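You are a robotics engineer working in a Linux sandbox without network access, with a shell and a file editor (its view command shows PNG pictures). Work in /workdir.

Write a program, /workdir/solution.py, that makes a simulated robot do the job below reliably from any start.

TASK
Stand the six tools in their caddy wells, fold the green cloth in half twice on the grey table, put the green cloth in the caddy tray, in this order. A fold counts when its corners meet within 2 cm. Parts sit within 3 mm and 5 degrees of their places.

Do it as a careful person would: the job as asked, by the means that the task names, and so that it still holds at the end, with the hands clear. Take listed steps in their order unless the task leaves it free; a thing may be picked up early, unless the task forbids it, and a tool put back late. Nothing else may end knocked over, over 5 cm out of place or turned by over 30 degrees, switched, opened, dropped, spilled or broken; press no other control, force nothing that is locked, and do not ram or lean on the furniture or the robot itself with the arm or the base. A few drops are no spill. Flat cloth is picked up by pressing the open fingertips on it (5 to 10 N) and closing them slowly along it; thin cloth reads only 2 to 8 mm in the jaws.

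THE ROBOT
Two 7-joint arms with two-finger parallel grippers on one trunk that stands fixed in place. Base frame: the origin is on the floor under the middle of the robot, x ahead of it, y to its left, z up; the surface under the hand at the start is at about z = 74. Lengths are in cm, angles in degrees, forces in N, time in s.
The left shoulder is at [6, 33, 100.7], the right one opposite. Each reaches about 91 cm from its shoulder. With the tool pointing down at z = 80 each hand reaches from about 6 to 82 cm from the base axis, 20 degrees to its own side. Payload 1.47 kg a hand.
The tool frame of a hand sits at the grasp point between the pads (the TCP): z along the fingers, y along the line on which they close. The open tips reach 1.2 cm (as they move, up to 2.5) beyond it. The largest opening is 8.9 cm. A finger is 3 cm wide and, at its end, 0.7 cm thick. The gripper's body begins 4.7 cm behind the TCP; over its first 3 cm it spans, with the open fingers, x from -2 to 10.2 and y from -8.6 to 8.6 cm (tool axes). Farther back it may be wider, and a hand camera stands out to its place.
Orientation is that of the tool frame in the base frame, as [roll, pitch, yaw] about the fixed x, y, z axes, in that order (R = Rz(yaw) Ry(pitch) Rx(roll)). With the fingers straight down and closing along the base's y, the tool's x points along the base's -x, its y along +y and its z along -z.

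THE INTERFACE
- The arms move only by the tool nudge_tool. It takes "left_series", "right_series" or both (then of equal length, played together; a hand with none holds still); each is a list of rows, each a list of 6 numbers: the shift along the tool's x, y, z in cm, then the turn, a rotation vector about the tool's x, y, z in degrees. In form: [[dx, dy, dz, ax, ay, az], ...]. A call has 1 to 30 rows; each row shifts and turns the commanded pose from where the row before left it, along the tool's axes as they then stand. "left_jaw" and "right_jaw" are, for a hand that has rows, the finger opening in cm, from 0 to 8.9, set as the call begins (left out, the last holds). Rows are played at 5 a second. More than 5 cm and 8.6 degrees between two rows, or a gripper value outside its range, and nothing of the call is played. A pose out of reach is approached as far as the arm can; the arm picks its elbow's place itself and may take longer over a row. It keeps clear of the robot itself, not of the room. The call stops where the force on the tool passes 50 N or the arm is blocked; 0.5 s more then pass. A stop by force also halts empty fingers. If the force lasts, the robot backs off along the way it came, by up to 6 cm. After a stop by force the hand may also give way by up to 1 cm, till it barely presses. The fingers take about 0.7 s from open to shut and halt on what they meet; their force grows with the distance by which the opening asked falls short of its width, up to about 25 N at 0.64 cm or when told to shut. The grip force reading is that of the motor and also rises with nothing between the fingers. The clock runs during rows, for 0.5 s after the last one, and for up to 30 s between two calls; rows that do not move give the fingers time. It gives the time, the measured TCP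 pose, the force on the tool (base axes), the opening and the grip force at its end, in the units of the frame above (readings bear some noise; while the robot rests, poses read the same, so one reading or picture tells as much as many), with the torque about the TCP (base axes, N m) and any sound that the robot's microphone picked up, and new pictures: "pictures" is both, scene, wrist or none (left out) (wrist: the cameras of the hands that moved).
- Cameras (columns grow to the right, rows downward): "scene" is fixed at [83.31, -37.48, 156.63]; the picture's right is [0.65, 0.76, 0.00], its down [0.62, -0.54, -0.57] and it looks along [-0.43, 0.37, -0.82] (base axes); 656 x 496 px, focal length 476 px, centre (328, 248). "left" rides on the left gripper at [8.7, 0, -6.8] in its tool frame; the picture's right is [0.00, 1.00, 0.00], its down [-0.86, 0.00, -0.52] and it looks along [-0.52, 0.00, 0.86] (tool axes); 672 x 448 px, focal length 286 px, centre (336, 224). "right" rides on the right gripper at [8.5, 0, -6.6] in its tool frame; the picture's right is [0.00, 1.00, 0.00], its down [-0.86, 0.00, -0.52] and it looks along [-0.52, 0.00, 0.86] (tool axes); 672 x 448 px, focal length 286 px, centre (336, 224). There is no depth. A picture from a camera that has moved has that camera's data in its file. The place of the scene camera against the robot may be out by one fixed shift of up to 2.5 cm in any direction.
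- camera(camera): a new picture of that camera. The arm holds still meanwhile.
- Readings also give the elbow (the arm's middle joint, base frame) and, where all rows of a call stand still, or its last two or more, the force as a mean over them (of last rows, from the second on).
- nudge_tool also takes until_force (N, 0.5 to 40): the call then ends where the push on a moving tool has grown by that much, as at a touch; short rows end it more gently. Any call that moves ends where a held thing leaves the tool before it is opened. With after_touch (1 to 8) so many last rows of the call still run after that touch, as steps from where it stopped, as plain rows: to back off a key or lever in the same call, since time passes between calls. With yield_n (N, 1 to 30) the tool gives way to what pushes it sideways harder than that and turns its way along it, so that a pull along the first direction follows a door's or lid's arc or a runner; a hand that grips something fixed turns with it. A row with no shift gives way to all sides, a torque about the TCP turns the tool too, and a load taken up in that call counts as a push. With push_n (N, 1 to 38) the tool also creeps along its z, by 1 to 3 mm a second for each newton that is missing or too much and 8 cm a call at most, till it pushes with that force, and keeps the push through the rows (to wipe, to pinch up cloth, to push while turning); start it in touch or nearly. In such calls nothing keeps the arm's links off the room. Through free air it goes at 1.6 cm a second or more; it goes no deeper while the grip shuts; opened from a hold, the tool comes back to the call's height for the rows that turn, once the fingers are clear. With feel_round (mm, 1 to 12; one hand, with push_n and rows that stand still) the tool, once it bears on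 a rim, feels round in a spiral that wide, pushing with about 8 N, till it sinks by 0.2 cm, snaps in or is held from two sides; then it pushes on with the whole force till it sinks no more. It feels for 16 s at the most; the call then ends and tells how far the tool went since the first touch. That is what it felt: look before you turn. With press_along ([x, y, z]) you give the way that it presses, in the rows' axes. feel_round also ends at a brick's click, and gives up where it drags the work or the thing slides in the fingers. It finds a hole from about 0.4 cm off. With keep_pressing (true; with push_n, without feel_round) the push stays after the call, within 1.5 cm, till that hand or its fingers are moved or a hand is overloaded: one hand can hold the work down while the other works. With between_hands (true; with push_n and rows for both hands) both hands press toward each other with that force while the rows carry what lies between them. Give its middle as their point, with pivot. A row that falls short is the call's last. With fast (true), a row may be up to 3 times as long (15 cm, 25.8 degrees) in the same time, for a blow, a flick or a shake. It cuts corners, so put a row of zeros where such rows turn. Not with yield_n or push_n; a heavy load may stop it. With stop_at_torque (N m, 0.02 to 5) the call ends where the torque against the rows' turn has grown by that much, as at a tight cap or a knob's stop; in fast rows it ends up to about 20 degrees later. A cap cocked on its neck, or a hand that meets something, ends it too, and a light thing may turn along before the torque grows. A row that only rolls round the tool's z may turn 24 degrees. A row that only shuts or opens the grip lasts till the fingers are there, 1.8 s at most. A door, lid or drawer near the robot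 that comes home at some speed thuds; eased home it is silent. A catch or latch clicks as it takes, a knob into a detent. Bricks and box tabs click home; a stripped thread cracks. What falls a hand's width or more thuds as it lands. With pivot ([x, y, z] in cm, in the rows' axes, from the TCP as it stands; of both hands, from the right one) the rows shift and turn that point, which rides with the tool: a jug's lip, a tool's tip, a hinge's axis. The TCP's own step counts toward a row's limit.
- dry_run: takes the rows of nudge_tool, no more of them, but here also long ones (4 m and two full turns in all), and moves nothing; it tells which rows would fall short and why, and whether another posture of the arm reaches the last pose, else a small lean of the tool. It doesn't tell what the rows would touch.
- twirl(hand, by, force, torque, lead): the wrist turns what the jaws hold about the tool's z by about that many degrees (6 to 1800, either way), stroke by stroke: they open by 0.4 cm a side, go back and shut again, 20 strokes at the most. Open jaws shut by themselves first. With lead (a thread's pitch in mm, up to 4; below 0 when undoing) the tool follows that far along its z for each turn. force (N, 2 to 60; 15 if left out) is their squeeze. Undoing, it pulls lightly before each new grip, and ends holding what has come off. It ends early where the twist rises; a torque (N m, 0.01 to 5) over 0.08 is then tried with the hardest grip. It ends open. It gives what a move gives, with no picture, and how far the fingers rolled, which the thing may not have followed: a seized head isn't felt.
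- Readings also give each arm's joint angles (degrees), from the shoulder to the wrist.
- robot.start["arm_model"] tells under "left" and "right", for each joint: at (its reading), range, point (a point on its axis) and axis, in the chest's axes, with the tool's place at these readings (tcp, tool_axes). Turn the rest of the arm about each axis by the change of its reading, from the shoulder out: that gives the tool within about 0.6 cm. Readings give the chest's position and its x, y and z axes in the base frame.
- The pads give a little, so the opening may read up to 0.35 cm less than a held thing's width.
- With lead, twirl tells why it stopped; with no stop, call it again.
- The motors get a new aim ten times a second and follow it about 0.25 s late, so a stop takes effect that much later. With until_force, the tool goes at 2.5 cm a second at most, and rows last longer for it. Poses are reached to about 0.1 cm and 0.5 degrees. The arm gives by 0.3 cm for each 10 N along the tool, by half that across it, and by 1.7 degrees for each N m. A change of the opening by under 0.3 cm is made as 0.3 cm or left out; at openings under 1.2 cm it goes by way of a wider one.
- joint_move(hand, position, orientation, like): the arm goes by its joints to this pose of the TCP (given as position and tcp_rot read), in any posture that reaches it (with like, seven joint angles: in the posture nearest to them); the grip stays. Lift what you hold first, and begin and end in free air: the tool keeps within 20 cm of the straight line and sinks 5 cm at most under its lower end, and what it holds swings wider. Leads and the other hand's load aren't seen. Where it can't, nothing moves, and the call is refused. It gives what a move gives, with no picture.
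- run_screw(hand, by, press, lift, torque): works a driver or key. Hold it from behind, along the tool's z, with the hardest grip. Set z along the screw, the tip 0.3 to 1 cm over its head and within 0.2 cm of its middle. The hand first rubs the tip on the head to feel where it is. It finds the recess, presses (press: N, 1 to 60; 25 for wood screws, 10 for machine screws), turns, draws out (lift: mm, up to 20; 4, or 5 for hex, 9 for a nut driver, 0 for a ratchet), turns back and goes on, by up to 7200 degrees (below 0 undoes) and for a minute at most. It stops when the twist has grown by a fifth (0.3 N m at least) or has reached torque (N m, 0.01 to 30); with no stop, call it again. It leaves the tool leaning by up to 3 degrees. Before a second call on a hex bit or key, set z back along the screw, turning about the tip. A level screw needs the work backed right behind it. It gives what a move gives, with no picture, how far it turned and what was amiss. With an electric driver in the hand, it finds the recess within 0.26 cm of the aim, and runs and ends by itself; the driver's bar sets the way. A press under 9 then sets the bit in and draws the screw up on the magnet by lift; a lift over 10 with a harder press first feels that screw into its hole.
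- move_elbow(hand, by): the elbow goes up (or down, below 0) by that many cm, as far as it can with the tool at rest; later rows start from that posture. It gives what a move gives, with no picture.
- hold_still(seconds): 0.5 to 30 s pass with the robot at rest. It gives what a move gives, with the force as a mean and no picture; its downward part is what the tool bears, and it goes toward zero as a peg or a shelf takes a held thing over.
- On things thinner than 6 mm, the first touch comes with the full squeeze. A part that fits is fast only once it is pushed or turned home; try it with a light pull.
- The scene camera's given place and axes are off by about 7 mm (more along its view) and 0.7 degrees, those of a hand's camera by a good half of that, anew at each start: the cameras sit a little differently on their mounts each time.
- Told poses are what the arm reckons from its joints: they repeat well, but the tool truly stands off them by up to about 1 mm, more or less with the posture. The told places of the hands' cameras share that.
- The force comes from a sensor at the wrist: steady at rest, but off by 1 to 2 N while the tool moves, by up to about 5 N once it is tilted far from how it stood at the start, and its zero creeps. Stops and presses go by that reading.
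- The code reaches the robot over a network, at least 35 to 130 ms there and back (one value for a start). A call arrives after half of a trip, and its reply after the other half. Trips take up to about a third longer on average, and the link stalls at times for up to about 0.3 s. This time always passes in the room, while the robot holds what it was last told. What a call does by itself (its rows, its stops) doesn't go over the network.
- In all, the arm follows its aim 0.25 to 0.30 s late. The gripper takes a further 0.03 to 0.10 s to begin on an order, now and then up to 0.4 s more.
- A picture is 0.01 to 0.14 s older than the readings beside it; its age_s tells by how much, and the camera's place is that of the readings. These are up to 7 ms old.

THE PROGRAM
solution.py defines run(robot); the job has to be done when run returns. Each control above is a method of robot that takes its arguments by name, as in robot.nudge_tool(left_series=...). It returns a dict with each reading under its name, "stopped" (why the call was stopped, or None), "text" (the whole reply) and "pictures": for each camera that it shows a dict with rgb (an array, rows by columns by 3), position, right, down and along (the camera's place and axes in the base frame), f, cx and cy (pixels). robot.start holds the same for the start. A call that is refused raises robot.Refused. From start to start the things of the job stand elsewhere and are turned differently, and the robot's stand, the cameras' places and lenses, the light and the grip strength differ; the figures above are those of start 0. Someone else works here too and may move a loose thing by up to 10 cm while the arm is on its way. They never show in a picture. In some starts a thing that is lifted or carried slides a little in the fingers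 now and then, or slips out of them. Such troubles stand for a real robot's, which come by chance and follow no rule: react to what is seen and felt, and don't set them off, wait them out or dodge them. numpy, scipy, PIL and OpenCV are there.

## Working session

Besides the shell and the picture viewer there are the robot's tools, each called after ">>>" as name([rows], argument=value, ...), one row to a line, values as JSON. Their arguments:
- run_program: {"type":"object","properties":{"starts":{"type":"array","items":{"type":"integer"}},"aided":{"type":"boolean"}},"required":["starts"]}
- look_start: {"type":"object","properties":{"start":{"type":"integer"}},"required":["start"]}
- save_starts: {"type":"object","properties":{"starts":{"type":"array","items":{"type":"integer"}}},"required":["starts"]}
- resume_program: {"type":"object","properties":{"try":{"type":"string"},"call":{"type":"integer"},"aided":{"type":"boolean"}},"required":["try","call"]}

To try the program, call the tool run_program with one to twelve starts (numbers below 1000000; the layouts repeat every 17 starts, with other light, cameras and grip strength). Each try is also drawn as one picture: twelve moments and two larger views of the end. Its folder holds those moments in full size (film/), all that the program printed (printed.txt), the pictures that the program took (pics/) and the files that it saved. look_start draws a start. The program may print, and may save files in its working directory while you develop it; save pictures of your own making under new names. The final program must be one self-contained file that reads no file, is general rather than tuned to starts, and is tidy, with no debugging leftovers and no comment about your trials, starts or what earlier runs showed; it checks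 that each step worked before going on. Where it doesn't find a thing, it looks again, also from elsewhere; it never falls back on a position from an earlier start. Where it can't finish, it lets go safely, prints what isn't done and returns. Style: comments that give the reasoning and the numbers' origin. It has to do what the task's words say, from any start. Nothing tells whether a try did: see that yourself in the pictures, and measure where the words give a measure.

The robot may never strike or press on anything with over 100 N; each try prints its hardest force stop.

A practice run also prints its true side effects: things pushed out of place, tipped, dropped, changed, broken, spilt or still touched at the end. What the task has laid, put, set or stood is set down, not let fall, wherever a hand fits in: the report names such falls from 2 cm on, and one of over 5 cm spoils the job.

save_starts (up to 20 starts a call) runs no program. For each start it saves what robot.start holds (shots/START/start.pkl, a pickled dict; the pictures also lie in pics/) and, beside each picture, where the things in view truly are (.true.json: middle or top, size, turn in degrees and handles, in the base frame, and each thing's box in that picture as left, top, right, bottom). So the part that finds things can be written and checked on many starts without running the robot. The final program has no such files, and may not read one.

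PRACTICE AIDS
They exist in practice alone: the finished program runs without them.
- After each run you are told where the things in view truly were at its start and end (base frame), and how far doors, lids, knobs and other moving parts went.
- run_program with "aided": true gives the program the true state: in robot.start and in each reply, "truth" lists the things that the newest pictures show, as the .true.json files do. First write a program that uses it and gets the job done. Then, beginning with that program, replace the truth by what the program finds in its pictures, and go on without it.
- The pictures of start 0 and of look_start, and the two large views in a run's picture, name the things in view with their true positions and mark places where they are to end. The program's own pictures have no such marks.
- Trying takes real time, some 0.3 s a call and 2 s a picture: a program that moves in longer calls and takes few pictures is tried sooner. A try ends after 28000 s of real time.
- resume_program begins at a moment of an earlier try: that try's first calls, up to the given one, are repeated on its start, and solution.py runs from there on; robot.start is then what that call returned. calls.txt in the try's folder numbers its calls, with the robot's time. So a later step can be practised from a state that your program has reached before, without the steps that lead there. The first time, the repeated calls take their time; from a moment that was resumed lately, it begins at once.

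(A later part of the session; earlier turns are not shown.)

```bash
cd /workdir; wc -l src/*.py dev/*.py | tail -80; cat src/motion.py
```

```text
   157 src/caddy.py
   688 src/cloth_do.py
   152 src/cloth_see.py
   237 src/motion.py
   225 src/tool_do.py
   179 src/tool_see.py
   111 src/view.py
   125 src/work.py
    20 dev/_main.py
    11 dev/_t.py
   113 dev/_v.py
    89 dev/base0.py
    55 dev/base1.py
    11 dev/build.py
    19 dev/corners.py
    27 dev/crop.py
    29 dev/e1.py
    46 dev/e2.py
    50 dev/e3.py
    45 dev/e4.py
    32 dev/e5.py
    21 dev/ear.py
     4 dev/ed.py
    57 dev/edge.py
    77 dev/f2.py
    17 dev/flat.py
    65 dev/lam.py
    16 dev/lib.py
    95 dev/logger.py
    15 dev/m_all.py
    67 dev/m_catch.py
    17 dev/m_cloth.py
   120 dev/m_ear.py
    44 dev/m_exp.py
    84 dev/m_f2.py
   137 dev/m_sl.py
     7 dev/m_tools.py
    20 dev/mk.py
    49 dev/mock.py
    10 dev/mock2.py
     9 dev/overview.py
    25 dev/p1.py
    58 dev/p1f.py
    14 dev/p2.py
    47 dev/p3.py
   124 dev/p4.py
    36 dev/p4f.py
    58 dev/p5.py
    30 dev/p6.py
    23 dev/p7.py
    35 dev/plan.py
     9 dev/r1.py
    13 dev/sheet.py
    29 dev/show.py
   122 dev/sl.py
    15 dev/t_cad.py
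    22 dev/t_cad2.py
    24 dev/t_col.py
    13 dev/t_f2.py
    78 dev/t_geo.py
    25 dev/t_geo2.py
    27 dev/t_hue.py
    19 dev/t_mid.py
    16 dev/t_near.py
    47 dev/t_out.py
    15 dev/t_plan.py
    25 dev/t_shape.py
    25 dev/t_survey.py
    25 dev/t_tool.py
    36 dev/t_tool2.py
    10 dev/t_tool3.py
    12 dev/t_tool4.py
    10 dev/t_tool5.py
    29 dev/t_tool6.py
    38 dev/t_well.py
    33 dev/top.py
   112 dev/x.py
    24 dev/zc.py
  4655 total
import itertools

import cv2
import numpy as np
from scipy import ndimage
from scipy.optimize import least_squares, minimize
from scipy.spatial.transform import Rotation

# ---------------------------------------------------------------------------
# Moving the hands
#
# A pose is [x, y, z, yaw, lean_x, lean_y]: the place of the shut fingertips,
# the hand's turn about the vertical (0: camera toward the robot, fingers
# closing along y) and the degrees by which the fingers point toward +x and +y.
# ---------------------------------------------------------------------------

HANDS = ("left", "right")
SHOULDER = {"left": np.array([6.0, 33.0, 100.7]), "right": np.array([6.0, -33.0, 100.7])}
SIDE = {"left": 1, "right": -1}
OTHER = {"left": "right", "right": "left"}
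TIP = 2.5    # the shut fingertips lie this far beyond the TCP
OPEN = 8.9   # the largest opening


class Setback(Exception):
    """An attempt failed; it's worth a new look and another one."""


class GiveUp(Exception):
    """A step can't be finished; the text says why."""


def unit(v):
    v = np.asarray(v, float)
    return v / (np.linalg.norm(v) + 1e-12)


def heading(v):
    return np.degrees(np.arctan2(v[1], v[0]))


def towards(degrees):
    return np.array([np.cos(np.radians(degrees)), np.sin(np.radians(degrees))])


def across(v):
    """v turned a quarter to the left."""
    return np.array([-v[1], v[0]])


def wrap(degrees, period=360.0):
    return (degrees + period / 2) % period - period / 2


def dist(a, b):
    return float(np.linalg.norm(np.asarray(a) - np.asarray(b)))


def pose(xy, z, yaw, lean=(0.0, 0.0)):
    return np.array([xy[0], xy[1], z, yaw, lean[0], lean[1]], float)


def at_height(p, z):
    return pose(p, z, p[3], p[4:])


def axes(p):
    """The tool's axes (columns) at a pose."""
    lean = Rotation.from_rotvec([p[5], -p[4], 0.0], degrees=True)
    return (lean * Rotation.from_euler("z", p[3], degrees=True)).as_matrix() @ np.diag([-1.0, 1.0, -1.0])


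def wrist(p):
    """From the arm model: the wrist lies 24.7 cm behind the TCP."""
    return p[:3] - (TIP + 24.7) * axes(p)[:, 2]


def reach_left_over(hand, p):
    """How much farther (cm) the arm could stretch at this pose.

    The wrist's joint stands 7.6 cm off the tool's axis and comes at most 64.9 cm from the shoulder.
    """
    z = axes(p)[:, 2]
    to_shoulder = SHOULDER[hand] - wrist(p)
    along = to_shoulder @ z
    return 64.9 - np.hypot(along, np.linalg.norm(to_shoulder - along * z) - 7.6)


def middle_yaw(hand, xy):
    """The yaw at which the last joint is in the middle of its range: the camera points away along the arm."""
    return heading(np.asarray(xy[:2]) - SHOULDER[hand][:2]) + SIDE[hand] * 180


def yaw_room(hand, xy, yaw):
    """How many degrees the last joint is from its nearer stop."""
    return 180 - abs(yaw - middle_yaw(hand, xy))


def free_yaw(hand, xy, yaw):
    """The yaw, give or take full turns, as the last joint can do it, and its room."""
    yaw = middle_yaw(hand, xy) + wrap(yaw - middle_yaw(hand, xy))
    return yaw, yaw_room(hand, xy, yaw)


def in_reach(hand, p, spare=2.5):
    """The pose, leant no more than the arm needs to get there.

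    Nearer than 24 cm to the shoulder the wrist would straighten out and might flip over.
    """
    outward = unit(p[:2] - SHOULDER[hand][:2]) * (1 if reach_left_over(hand, p) < spare else -1)
    for lean in range(0, 42, 2):
        q = pose(p, p[2], p[3], p[4:] + lean * outward)
        if reach_left_over(hand, q) >= spare and dist(wrist(q), SHOULDER[hand]) >= 24:
            break
    return q


def finger_tips(opening):
    """How far the fingertips lie beyond the TCP: the fingers swing back as they open."""
    return np.interp(opening, (2, 4, 6, OPEN), (TIP, 2.4, 2.1, 1.2))


def hand_boxes(opening):
    """Boxes round one half of the hand, in tool axes from the shut fingertips: (least, most).

    Finger, its root, its knuckle, the body with the camera, and the wrist.
    """
    half, tip = opening / 2, finger_tips(opening) - TIP
    return np.array([[(-1.5, half, -7), (1.5, half + 1.3, tip)],
                     [(-1.7, half, -7), (1.7, half + 2.5, tip - 3.6)],
                     [(-2.0, half, -7), (2.0, half + 4.1, tip - 5.2)],
                     [(-2.0, 0, -30), (10.2, 5.0, -7)],
                     [(-5.0, 0, -30), (5.0, 5.0, -10)]])


def hand_clearance(p, opening, balls):
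    """The least distance from the hand to the balls (x, y, z, radius)."""
    local = (balls[:, :3] - p[:3]) @ axes(p)
    local[:, 1] = np.abs(local[:, 1])
    boxes = hand_boxes(opening)[:, :, None]
    outside = np.maximum(np.maximum(boxes[:, 0] - local, local - boxes[:, 1]), 0)
    return np.min(np.linalg.norm(outside, axis=2) - balls[:, 3], initial=9.0)


def aimed(target, z, yaw, tilt=0.0, off=14.0):
    """The pose, with the fingertips at z, whose camera sees the target `off` degrees from the tool's axis."""
    p = pose((0, 0), z, yaw, -tilt * towards(yaw))
    camera = axes(p) @ (8.6, 0, -6.7 - TIP)
    ray = axes(p) @ (-np.sin(np.radians(off)), 0, np.cos(np.radians(off)))
    p[:2] = np.asarray(target[:2]) - camera[:2] - ray[:2] * (target[2] - z - camera[2]) / ray[2]
    return p


class Arms:
    """Both arms, moved by poses in the base frame."""

    def __init__(self, robot):
        self.robot = robot
        self.reading = robot.start

    def call(self, control, **arguments):
        self.reading = getattr(self.robot, control)(**arguments)
        return self.reading

    def tool_axes(self, hand):
        return Rotation.from_euler("xyz", self.reading[hand + "_tcp_rot"], degrees=True).as_matrix()

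    def tcp(self, hand):
        return np.array(self.reading[hand + "_position"], float)

    def gap(self, hand):
        return self.reading[hand + "_finger_gap"]

    def force(self, hand):
        return np.array(self.reading[hand + "_force"], float)

    def pose(self, hand):
        R = self.tool_axes(hand)
        lean = unit(R[:2, 2]) * np.degrees(np.arccos(np.clip(-R[2, 2], -1, 1)))
        upright = Rotation.from_rotvec([-lean[1], lean[0], 0.0], degrees=True).as_matrix() @ R
        # The last joint reads 180 less than the hand's turn against the arm, which tells the full turns.
        tip = self.tcp(hand) + TIP * R[:, 2]
        arm = heading(tip[:2] - SHOULDER[hand][:2])
        rough = arm + SIDE[hand] * (self.reading[hand + "_joint angles"][6] + 180)
        return pose(tip, tip[2], rough + wrap(heading(-upright[:2, 0]) - rough), lean)

    def move(self, step=4.0, turn=8.0, jaw=None, rest=0, look=False, **options):
        """Take the hands (left=, right=: a pose or a list of poses) along their ways together.

        A row is at most `step` cm and `turn` degrees long; `rest` rows stand
        still at the end. Returns whether the move ran to its end.
        """
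        ways = {h: np.vstack([self.pose(h), options.pop(h)]) for h in HANDS if h in options}
        legs = np.max([self._leg_rows(way, step, turn) for way in ways.values()], axis=0)
        marks = np.r_[0.0, np.cumsum(np.maximum(legs, 1e-3))]
        count = int(np.ceil(marks[-1]))
        times = np.linspace(0, marks[-1], count + 1)
        if step > 1.5 and "until_force" not in options:
            # A short first and last row keep held things from swinging and the arm from lagging.
            count += 1
            times = np.r_[0.0, (np.arange(1, count) - 0.5) / (count - 1), 1.0] * marks[-1]
        rows = {}
        for hand, way in ways.items():
            poses = np.column_stack([np.interp(times, marks, column) for column in way.T])
            rows[hand] = [self._row(a, b) for a, b in zip(poses, poses[1:])] + [[0.0] * 6] * rest
        for first in range(0, count + rest, 30):
            arguments = dict(options)
            for hand in rows:
                arguments[hand + "_series"] = rows[hand][first:first + 30]
                opening = jaw.get(hand) if isinstance(jaw, dict) else jaw
                if opening is not None and first == 0:
                    arguments[hand + "_jaw"] = float(opening)
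            if look and first + 30 >= count + rest:
                arguments["pictures"] = "wrist"
            if self.call("nudge_tool", **arguments)["stopped"]:
                return False
        return True

    def stay(self, hands, rows=1, jaw=None, **options):
        """Rows that stand still: for the fingers, for pressing or for a mean of the force."""
        for hand in hands:
            options[hand + "_series"] = [[0.0] * 6] * rows
            if jaw is not None:
                options[hand + "_jaw"] = float(jaw)
        return not self.call("nudge_tool", **options)["stopped"]

    @staticmethod
    def _leg_rows(way, step, turn):
        change = np.diff(way, axis=0)
        angle = np.abs(change[:, 3]) + np.linalg.norm(change[:, 4:], axis=1)
        return np.maximum(np.linalg.norm(change[:, :3], axis=1) / step, angle / turn)

    @staticmethod
    def _row(a, b):
        Ra, Rb = axes(a), axes(b)
        shift = Ra.T @ ((b[:3] - TIP * Rb[:, 2]) - (a[:3] - TIP * Ra[:, 2]))
        return [float(v) for v in np.r_[shift, Rotation.from_matrix(Ra.T @ Rb).as_rotvec(degrees=True)]]
```

```bash
cd /workdir; cat src/work.py; cat dev/build.py dev/logger.py dev/m_all.py
```

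```text
# ---------------------------------------------------------------------------
# The workplace: what is known of the things, and how to look at them
# ---------------------------------------------------------------------------

CLEAR = 88.0  # fingertips at this height pass over the tallest tool (85.2) and any heap of cloth
PARKED = {"left": pose((30, 45), 104, 120), "right": pose((33, -47), 104, -150)}


class Workplace:
    def __init__(self, robot):
        self.arms = Arms(robot)
        self.mount = {hand: np.zeros(6) for hand in HANDS}
        self.table = Table()
        self.caddy = None
        self.tools = the_tools()

    def go(self, **move):
        """A move that is meant to touch nothing."""
        if not self.arms.move(**move):
            raise Setback(self.arms.reading["stopped"])
        for hand in HANDS:
            if hand in move and dist(self.arms.pose(hand)[:3], np.atleast_2d(move[hand])[-1, :3]) > 2.5:
                raise Setback(f"the {hand} arm doesn't get there")

    def way_to(self, hand, p):
        """The way to a pose: up, over and down."""
        here = self.arms.pose(hand)
        if dist(here[:2], p[:2]) < 1.5 and abs(here[3] - p[3]) < 10:
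            return [p]
        up = at_height(here, max(here[2], CLEAR))
        if SIDE[hand] * here[1] < -15:
            up[0] = max(up[0], 33)  # straight up it would meet the other arm's shoulder
        return [up, at_height(p, max(p[2], CLEAR)), p]

    def park(self, hand):
        if dist(self.arms.pose(hand)[:3], PARKED[hand][:3]) > 3:
            self.go(**{hand: self.way_to(hand, PARKED[hand])})

    def by_joints(self, hand, p):
        """Go to a pose in free air by the joints, so as to end with the elbow up and every joint far from its stops."""
        R = axes(p)
        like = [heading(p[:2] - SHOULDER[hand][:2]), 0, 0, 110, 0, 75, SIDE[hand] * (p[3] - middle_yaw(hand, p))]
        try:
            self.arms.call("joint_move", hand=hand, position=(p[:3] - TIP * R[:, 2]).tolist(), like=[float(a) for a in like],
                           orientation=Rotation.from_matrix(R).as_euler("xyz", degrees=True).tolist())
        except self.arms.robot.Refused as refusal:
            log('** refused', refusal)  # DEV
            self.go(**{hand: p}, step=3)

    def straighten(self, hand, anyway=False):
        """Untwist an arm whose upper arm or wrist has rolled over, which cramps it."""
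        joints, p = self.arms.reading[hand + "_joint angles"], self.arms.pose(hand)
        if anyway or abs(joints[2]) > 95 or joints[5] < -20:
            away = p[:2] - SHOULDER[hand][:2]
            out = SHOULDER[hand][:2] + np.clip(np.linalg.norm(away), 36, 62) * unit(away)
            self.arms.move(**{hand: [pose(out, max(p[2], CLEAR), p[3]), pose(out, CLEAR + 12, p[3])]}, step=3)
            if self.arms.pose(hand)[2] > CLEAR + 6:
                self.by_joints(hand, pose((42, 36 * SIDE[hand]), 104, 180 * SIDE[hand]))

    def view(self, hand):
        """The picture that the hand's camera took at the end of the last move."""
        view = View(self.arms.reading["pictures"][hand], self.mount[hand])
        view.hide_fingers(self.arms.pose(hand)[:3], self.arms.tool_axes(hand), self.arms.gap(hand))
        return view

    def look(self, hand, p, jaw=OPEN):
        self.go(**{hand: self.way_to(hand, in_reach(hand, p))}, jaw=jaw, rest=1, look=True)
        return self.view(hand)

    def find_caddy(self):
        """Look for the caddy, first where the left hand works best, then round that."""
        self.park("right")
        for target in ((46, 7), (46, -12), (46, 26), (62, 7), (34, 7), (46, 7)):
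            view = self.look("left", aimed((*target, RIM), 109, 180, tilt=14))
            score, caddy = spot_caddy(view)
            log('spot', score, caddy and caddy.place)  # DEV
            if score > 0.42:
                self.caddy = caddy
                self.table.add(view, caddy)
                return
        raise GiveUp("I can't find the caddy")

    def calibrate(self, hand):
        """Find how the camera sits on the hand, from the caddy's edges as seen from all round.

        Its told place is off by more than the 1 mm of play that a tool has in its well.
        """
        for _ in range(4):
            self.park(OTHER[hand])
            wells = on_level(self.caddy.to_base((0, 7)), RIM)
            arm = heading(wells[:2] - SHOULDER[hand][:2])
            views, edges, caddies = [], [], []
            for turn, z, tilt, aside in ((70, 92, 0, 0), (180, 101, 20, 7), (180, 92, 0, -7), (290, 92, 0, 0)):
                yaw = arm + SIDE[hand] * turn
                view = self.look(hand, aimed(wells + on_level(aside * towards(yaw + 90), 0), z, yaw, tilt))
                score, caddy = spot_caddy(view, self.caddy)
                if score < 0.3:
                    break
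                self.table.add(view, caddy)
                caddy, found, _ = trace_caddy(view, caddy, np.zeros(6), 2.0)
                views.append(view), edges.append(found), caddies.append(caddy)
            else:
                caddy, mount, share = fit_caddy(views, edges, caddies[-1], np.zeros(6), 2.0)
                log('calibrated', hand, caddy.place, mount, share, self.table.near, self.table.left)  # DEV
                # Under half of the edges fit if the caddy was moved between the views.
                if share > 0.45:
                    self.caddy, self.mount[hand] = caddy, mount
                    return
            self.find_caddy()
        raise GiveUp("I can't see the caddy's edges well enough")

    def follow_caddy(self, hand, views):
        """Where the views show the caddy, if it's still near its known place."""
        mount, caddy = self.mount[hand], self.caddy
        for _ in range(2):
            traced = [trace_caddy(view, caddy, mount, 0.01) for view in views]
            caddy, _, share = fit_caddy(views, [edges for _, edges, _ in traced], traced[0][0], mount, 0.01)
            score = np.mean([edge_score(view, caddy) for view in views])
            log('follow', caddy.place, share, score)  # DEV
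            if share > 0.4 and score > 0.35:
                return caddy
            caddy = spot_caddy(views[0])[1] or self.caddy
        return None
"""build.py main.py [modules..]  -> dev solution;  build.py final -> final"""
import sys
MODS=['motion','view','caddy','tool_see','cloth_see','work','tool_do','cloth_do']
import os
s=''.join(open(f'src/{n}.py').read() for n in MODS if os.path.exists(f'src/{n}.py'))
if sys.argv[1]=='final':
    s+=open('src/main.py').read()
    s=''.join(l for l in s.splitlines(True) if not l.rstrip().endswith('# DEV'))
else:
    s+=open('dev/logger.py').read()+open(sys.argv[1]).read()
open('solution.py','w').write(s); compile(s,'solution.py','exec'); print(len(s.splitlines()),'lines')

import time as _time, pickle as _pickle
np.set_printoptions(precision=2, suppress=True, linewidth=200)
_logf = open('log.txt', 'w', buffering=1)
def log(*a): print(*a, file=_logf)
class Logged:
    """development only: logs every call, keeps the pictures"""
    def __init__(s, robot):
        s._r = robot; s.start = robot.start; s.Refused = robot.Refused; s.n = 0; s.tr = robot.start.get('truth', []); s.last = robot.start
        s.t0 = _time.time()
    def truth(s, name):
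        for t in s.tr:
            if t['name'] == name: return t
    def __getattr__(s, name):
        def f(**a):
            t = _time.time()
            r = getattr(s._r, name)(**a)
            s.n += 1
            if 'truth' in r: s.tr = r['truth']
            if 'left_position' in r: s.last = r
            hs = [h for h in ('left', 'right') if h + '_series' in a or a.get('hand') == h]
            o = ' '.join('%s=%s' % (k, v) for k, v in a.items() if not k.endswith('series') and k != 'pictures')
            st = (r.get('stopped') or '')
            st = 'TOUCH' if 'as much as was asked' in st else st[:90]
            log('  #%d %s w%.0f t%s %s %s' % (s.n, name[:5], _time.time() - s.t0, r.get('time_s'), o, st),
                  *['| %s %s %s F%s g%s %s j7 %s' % (h[0], np.round(Arms.pose(type('A', (Arms,), {'reading': r, '__init__': lambda s: None})(), h), 2).tolist(), len(a.get(h + '_series', [])), r.get(h + '_force'), r.get(h + '_finger_gap'), r.get(h + '_grip_force'), r[h + '_joint angles'][6]) for h in hs if h + '_position' in r])
            known = ('left_', 'right_', 'chest', 'time_s', 'left joints', 'right joints', 'stopped in', 'stops so far')
            for l in r['text'].split('\n'):
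                if not l.startswith(known) and l != 'taken': log('      >', l[:260])
            if r.get('pictures'):
                d = {k: v for k, v in s.last.items() if k not in ('pictures', 'text')}
                d['truth'] = s.tr
                d['pictures'] = {c: {**p, 'rgb': cv2.imencode('.png', np.ascontiguousarray(p['rgb'][..., ::-1]))[1]} for c, p in r['pictures'].items()}
                _pickle.dump(d, open('r%03d.pkl' % s.n, 'wb'))
                c = s.truth('green cloth')
                if c: log('      cloth', c.get('own_corners'), c.get('lies_open'), c.get('top_z'))
            return r
        return f
def DEV_truth(s, tool):
    t = s.arms.robot.truth(tool.name)
    return ('T', t['centre'], t['tilt']) if t else ()
def DEV_corners(s):
    t = s.arms.robot.truth('green cloth')
    return np.array(t['own_corners']) if t else None
def DEV_square(s, middle, way):
    c = DEV_corners(s)
    if c is None: return ()
    l = (c[:, :2] - middle) @ np.array([way, across(way)]).T
    return 'in', np.round(np.c_[15.3 - np.abs(l), c[:, 2] - 74.1], 1).tolist()
def DEV_pinch(s, poses):
    c = DEV_corners(s)
    if c is None: return
    for h, p in poses.items():
        d = np.linalg.norm(c[:, :2] - p[:2], axis=1); k = d.argmin()
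        log('  PINCH', h[0], 'ABCD'[k], '%.1f' % d[k], 'closing off diag %.0f' % abs(wrap(p[3] + 90 - heading(p[:2] - c[k, :2]), 180)), 'lean %.0f' % np.linalg.norm(p[4:]))
def DEV_meet(s):
    c = DEV_corners(s)
    if c is None: return ''
    d = np.linalg.norm(c[:, None] - c, axis=2)
    return 'MEET ' + str(np.round(np.sort(d[np.triu_indices(4, 1)]), 1).tolist())
def DEV_state(s, outline, box):
    c = DEV_corners(s); extra = []
    if s.folds:
        extra = [np.array([box.length, box.width, box.misfit]), DEV_meet(s), s.place.caddy.to_own(box.middle)]
        if c is not None:
            l = np.c_[(c[:, :2] - box.middle) @ box.axes.T, c[:, 2] - TABLE]
            log('  corners', np.round(l[np.argsort(-l[:, 2])], 1).tolist())
    if c is not None and not s.folds and outline.area > 850:
        # how far each true corner is from where a square through the others would put it
        try:
            ideal = [box.corner(*e) for e in ((-1, -1), (-1, 1), (1, 1), (1, -1))]
            pts = np.array([box.to_base(m) for m, _ in ideal])
            log('  ears', *['%s%.1f/%.1f' % ('ABCD'[k], np.linalg.norm(pts - c[k, :2], axis=1).min(), ideal[np.linalg.norm(pts - c[k, :2], axis=1).argmin()][1]) for k in range(4)])
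        except Exception: pass
    log('== %s' % ('spread', 'fold1', 'fold2')[s.folds], round(outline.area), *extra, s.arms.robot.n)
def DEV_hang(s, on):
    if on:
        s.arms.stay(['right'], 1, pictures='wrist'); c = DEV_corners(s)
        if c is not None: log('** hang', s.arms.gap('right'), DEV_meet(s), np.round(c - s.arms.pose('right')[:3], 1).tolist(), s.arms.robot.n)
def DEV_catch(s, box, label):
    if label: s.arms.stay(['right'], 1, pictures='wrist')
    C = DEV_corners(s)
    if C is None: return
    if not label: s.C0 = C; return
    way = across(box.way); C0 = s.C0
    sg = np.sign((C0[:, :2] - box.middle) @ way); inward = -sg * ((C - C0)[:, :2] @ way)
    top = np.array([C0[k, 2] >= C0[sg == sg[k], 2].max() for k in range(4)])
    log('** catch', label, 'gap', s.arms.gap('right'), 'top %.1f bottom %.1f' % (inward[top].sum(), inward[~top].sum()), s.arms.robot.n)
FILM = False; SWAY = 2; FOLD1 = (4.5, 8)
def DEV_order(c, box, u):
    C = DEV_corners(c)
    if C is None: return
    s = (C[:, :2] - box.middle) @ u; a, b = np.flatnonzero(s < 0), np.flatnonzero(s > 0)
    c.stack = [*a[np.argsort(C[a, 2])], *b[np.argsort(-C[b, 2])]]
NOLAY = False

STEPS = 11
BIAS = 0.15; FOLD1 = (4.5, 8)
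def run(robot):
    place = Workplace(Logged(robot))
    place.find_caddy()
    for hand in ("right", "left"):
        place.calibrate(hand)
    ToolWork(place).run()
    log('TOOLS DONE')
    try:
        ClothWork(place).run()
        print('DONE')
    except (Setback, GiveUp) as e:
        print('END', e)
```

```bash
cd /workdir; cat src/tool_do.py
```

```text
# ---------------------------------------------------------------------------
# Standing the tools in their wells
# ---------------------------------------------------------------------------

class ToolWork:
    def __init__(self, place):
        self.place, self.arms, self.tools = place, place.arms, place.tools
        self.hand = "left"

    def others(self, tool):
        return [other for other in self.tools if other is not tool and other.foot is not None]

    def obstacles(self, tool):
        return np.vstack([np.zeros((0, 4))] + [other.balls() for other in self.others(tool)])

    def in_well(self, tool):
        return tool.foot is not None and tool.standing() and dist(tool.foot[:2], self.place.caddy.well(tool.well)) < 0.5

    def take_hand(self, *points):
        """Work with the hand whose arm is about half stretched (48 cm) at the points; keep it if in doubt."""
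        def strain(hand):
            return max(abs(dist(xy[:2], SHOULDER[hand][:2]) - 48) for xy in points)

        if strain(self.hand) > max(17, strain(OTHER[self.hand])):
            self.hand = OTHER[self.hand]
        self.place.park(OTHER[self.hand])
        return self.hand

    def look_down(self, xy):
        """Two views of a place, 16 cm apart, so that what one tool hides in one shows in the other."""
        hand = self.take_hand(xy)
        yaw = free_yaw(hand, xy, self.place.caddy.yaw + 90 * round((self.arms.pose(hand)[3] - self.place.caddy.yaw) / 90))[0]
        arm = heading(xy - SHOULDER[hand][:2])
        yaw = arm + SIDE[hand] * np.clip(SIDE[hand] * (yaw - arm), 60, 300)
        return [self.place.look(hand, aimed(on_level(xy + aside * towards(yaw + 90), RIM), 100, yaw, off=20))
                for aside in (-8, 8)]

    def survey(self):
        """Bring the places of the caddy and of all tools up to date."""
        place = self.place
        views = self.look_down(place.caddy.middle)
        caddy = place.follow_caddy(self.hand, views)
        if caddy is None:
            place.find_caddy()
            views = self.look_down(place.caddy.middle)
            caddy = place.follow_caddy(self.hand, views)
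        if caddy is None:
            raise Setback("I lost sight of the caddy")
        for tool in self.tools:
            if tool.foot is not None and place.caddy.outside(tool.foot[:2]) < 0:
                tool.foot = on_level(caddy.to_base(place.caddy.to_own(tool.foot[:2])), tool.foot[2])
        place.caddy = caddy
        for tool in self.tools:
            self.locate(tool, views, 12)
        for side in ((0, -20), (16, -4), (-16, -4), (0, 20)):
            missing = [tool for tool in self.tools if tool.foot is None]
            if missing:
                views = self.look_down(caddy.to_base(side))
                for tool in missing:
                    self.locate(tool, views, 30)

    def locate(self, tool, views, reach):
        """Look for the tool where it was and, if it isn't there, all over the views."""
        caddy, match = self.place.caddy, Match(tool, views, self.others(tool))
        fit = (0.0, None, UP)
        if self.in_well(tool) and match.likeness(tool.foot, UP, tool.sunk) > 0.6 * tool.usual:
            return
        if tool.foot is not None and tool.standing():
            fit = match.upright(tool.foot[:2], caddy)
        log('  locate', tool.name, fit[0], fit[1], *DEV_truth(self, tool))  # DEV
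        if fit[0] < tool.usual - 0.15:
            fit = max(fit, match.search(caddy, self.place.table, reach), key=lambda fit: fit[0])
            log('  search', tool.name, *fit)  # DEV
        _, tool.foot, tool.axis = fit if fit[0] > 0.7 * tool.usual else (0.0, None, UP)
        tool.sunk = caddy.sunk(tool.foot) if tool.foot is not None and tool.standing() else 0.0

    def grip_yaws(self, tool, hand, feet, opening):
        """A yaw at each of two places of the tool's foot, with room round the fingers, and as like as can be.

        The arm's own small errors cancel if the hand doesn't turn in between.
        """
        balls, yaws = self.obstacles(tool), SIDE[hand] * np.arange(-60, 400, 7.5)
        merits = []
        for foot in feet:
            arm = heading(foot[:2] - SHOULDER[hand][:2])
            room = np.array([hand_clearance(pose(foot, foot[2] + tool.grip, yaw), opening, balls) for yaw in yaws])
            merits.append(np.minimum(room, 1.2) - 0.1 * np.maximum(np.abs(SIDE[hand] * (yaws - arm) - 180) - 130, 0)
                          - 0.0005 * np.abs(yaws - self.arms.pose(hand)[3]))
        merit = merits[0][:, None] + merits[1] - 0.008 * np.abs(yaws[:, None] - yaws)
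        first, second = np.unravel_index(merit.argmax(), merit.shape)
        log('yaws', yaws[first], yaws[second], merits[0][first], merits[1][second])  # DEV
        return yaws[first], yaws[second]

    def low_way(self, tool, start, end):
        """The lowest way for the held tool between two poses that clears the other tools by 0.7 cm."""
        balls = self.obstacles(tool)
        vias = [(start[:2] + end[:2]) / 2] + [self.place.caddy.to_base((u, w)) for u in range(-8, 9, 2) for w in range(-12, 10, 3)]
        vias.sort(key=lambda via: dist(start[:2], via) + dist(via, end[:2]))
        all_known = len(self.others(tool)) == len(self.tools) - 1
        for z in RIM + tool.grip + np.arange(1.5, 10 * all_known, 2.0):
            for via in vias:
                way = np.array([at_height(start, z), pose(via, z, (start[3] + end[3]) / 2), at_height(end, z)])
                poses = [a + t * (b - a) for a, b in zip(way, way[1:]) for t in np.linspace(0, 1, 12)]
                low = balls[balls[:, 2] > z - tool.grip - 0.7]
                if all(np.all(np.linalg.norm(low[:, :2] - p[:2], axis=1) > tool.radius + 0.9)
                       and hand_clearance(p, 2 * tool.radius, balls) > 0.5 for p in poses):
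                    return list(way)
        return [at_height(p, CLEAR + tool.grip) for p in (start, end)]

    def sight_well(self, tool, hand, yaw):
        """The well's middle, seen from the same pose over it as the tool will be: the camera's errors cancel."""
        place = self.place
        view = place.look(hand, pose(place.caddy.well(tool.well), CLEAR, yaw))
        for other in self.others(tool):
            other.blot(view, view.clear)
        caddy = place.follow_caddy(hand, [view])
        if caddy is None or dist(caddy.well(tool.well), place.caddy.well(tool.well)) > 0.8:
            raise Setback("the caddy isn't where it was")
        log('  well', place.caddy.well(tool.well), caddy.well(tool.well), well_middle(view, caddy, tool.well))  # DEV
        return well_middle(view, caddy, tool.well)

    def pick(self, tool, hand, yaw, opening):
        """Take the standing tool from above."""
        place, arms = self.place, self.arms
        # Look again from above it and from round it: it may have been moved while the hand came.
        for z in (CLEAR, tool.foot[2] + tool.grip):
            p = pose(tool.foot, z, yaw)
            if z == CLEAR:
                place.go(**{hand: place.way_to(hand, p)}, jaw=opening, rest=1, look=True)
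            else:
                place.go(**{hand: [at_height(p, CLEAR - 1), p]}, step=1.5, until_force=4, rest=1, look=True)
            if dist(arms.pose(hand)[:3], p[:3]) > 0.4:
                raise Setback("the hand doesn't get to the " + tool.name)
            match = Match(tool, [place.view(hand)], self.others(tool))
            likeness, foot, _ = match.adjust(tool.foot, UP, np.eye(3)[:2], sunk=tool.sunk)
            log('  pick', z, likeness, foot, foot - tool.foot, *DEV_truth(self, tool))  # DEV
            if likeness < tool.usual * (0.75 if z == CLEAR else 0.5) or dist(foot, tool.foot) > 0.7:
                raise Setback("the " + tool.name + " isn't where it was")
            if z == CLEAR:
                tool.foot = foot
        arms.stay([hand], jaw=max(2 * tool.radius - 1.5, 0), pictures="wrist")
        if not self.holding(tool, hand):
            raise Setback("the fingers missed the " + tool.name)

    def holding(self, tool, hand):
        """The blower's rubber gives by up to 1 cm; empty fingers shut 1.5 cm further than the tool is wide."""
        return -1.25 < self.arms.gap(hand) - 2 * tool.radius < 0.5

    def in_hand(self, tool, hand, foot, along):
        """Where the last picture shows the held tool's foot (tool axes), if it has moved along that axis only."""
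        R, tips = self.arms.tool_axes(hand), self.arms.pose(hand)[:3]
        match = Match(tool, [self.place.view(hand)])
        for step in (0.6, 0.2):
            likeness, found, _ = match.adjust(tips + R @ foot, -R[:, 2], [R[:, along]], step=step)
            foot = (found - tips) @ R
        log('  in hand', likeness, foot - (0, 0, tool.grip), 'tips', tips, *DEV_truth(self, tool))  # DEV
        if likeness < 0.4 or not self.holding(tool, hand):
            raise Setback("the " + tool.name + " isn't in the hand")
        return foot

    def seat(self, tool, hand, over, below):
        """Lower the tool, whose foot is `below` the fingertips, into the well under the pose `over`."""
        arms = self.arms

        def seated():
            log('  depth', arms.pose(hand)[2] - below - FLOOR)  # DEV
            return arms.pose(hand)[2] - below < FLOOR + 0.8

        # The chamfer leads the foot in from 0.2 cm off. The light caddy would be dragged along by
        # a tool that slid on its rim, so the tool is lifted between the places that are tried.
        for shift in [np.zeros(2), *(0.25 * towards(np.array([0, 180, 60, 240, 120, 300])).T)]:
            p = pose(over[:2] + shift, RIM + below + 0.5, over[3])
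            self.place.go(**{hand: [at_height(arms.pose(hand), max(arms.pose(hand)[2], p[2])), p]}, step=1)
            arms.move(**{hand: at_height(p, FLOOR + tool.grip - 0.7)}, step=0.2, until_force=3)
            if not seated():
                arms.call("nudge_tool", **{hand + "_series": [[0, 0, 0.02, 0, 0, 0]] * 10}, push_n=6, yield_n=1)
            if seated():
                return True
        return False

    def stand(self, tool):
        """Take one standing tool to its well."""
        place, arms = self.place, self.arms
        well = on_level(place.caddy.well(tool.well), FLOOR)
        hand, opening = self.take_hand(tool.foot, well), 2 * tool.radius + 1.6
        yaws = self.grip_yaws(tool, hand, (tool.foot, well), opening)
        well[:2] = self.sight_well(tool, hand, yaws[1])
        self.pick(tool, hand, yaws[0], opening)
        foot = self.in_hand(tool, hand, np.array([0, 0, tool.grip]), along=0)
        way = self.low_way(tool, pose(tool.foot, 0, yaws[0]), pose(well, 0, yaws[1]))
        place.go(**{hand: way}, step=2, rest=1, look=True)
        below = np.clip(self.in_hand(tool, hand, foot, along=2)[2], tool.grip, tool.grip + 1.5)
        if self.seat(tool, hand, way[-1], below):
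            tool.foot, tool.sunk = well, RIM - FLOOR
        else:
            # It sits askew in the fingers or the caddy has moved: stand it where it stood and begin anew.
            place.go(**{hand: [at_height(p, p[2] + below - tool.grip) for p in way[::-1]]}, step=2)
            arms.move(**{hand: at_height(way[0], tool.foot[2] + below - 1)}, step=0.3, until_force=3)
        self.let_go(hand)

    def let_go(self, hand):
        """Open just enough to clear the tool, and not its neighbours, and rise."""
        arms = self.arms
        arms.stay([hand], jaw=min(arms.gap(hand) + 2, OPEN))
        arms.move(**{hand: at_height(arms.pose(hand), max(arms.pose(hand)[2], CLEAR))}, step=2)

    def run(self):
        tries = {tool: 0 for tool in self.tools}
        for _ in range(12):
            try:
                self.survey()
                to_do = [tool for tool in self.tools if not self.in_well(tool) and tool.foot is not None and tool.standing()]
                if not to_do:
                    break
                tool = min(to_do, key=lambda tool: tries[tool] // 3)
                tries[tool] += 1
                log('==', tool.name)  # DEV
                self.stand(tool)
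            except Setback as setback:
                print('setback', str(setback)[-60:], self.arms.robot.n)  # DEV
                log('SETBACK', setback)  # DEV
                self.let_go(self.hand)
        print([tool.name for tool in self.tools if not self.in_well(tool)])
```

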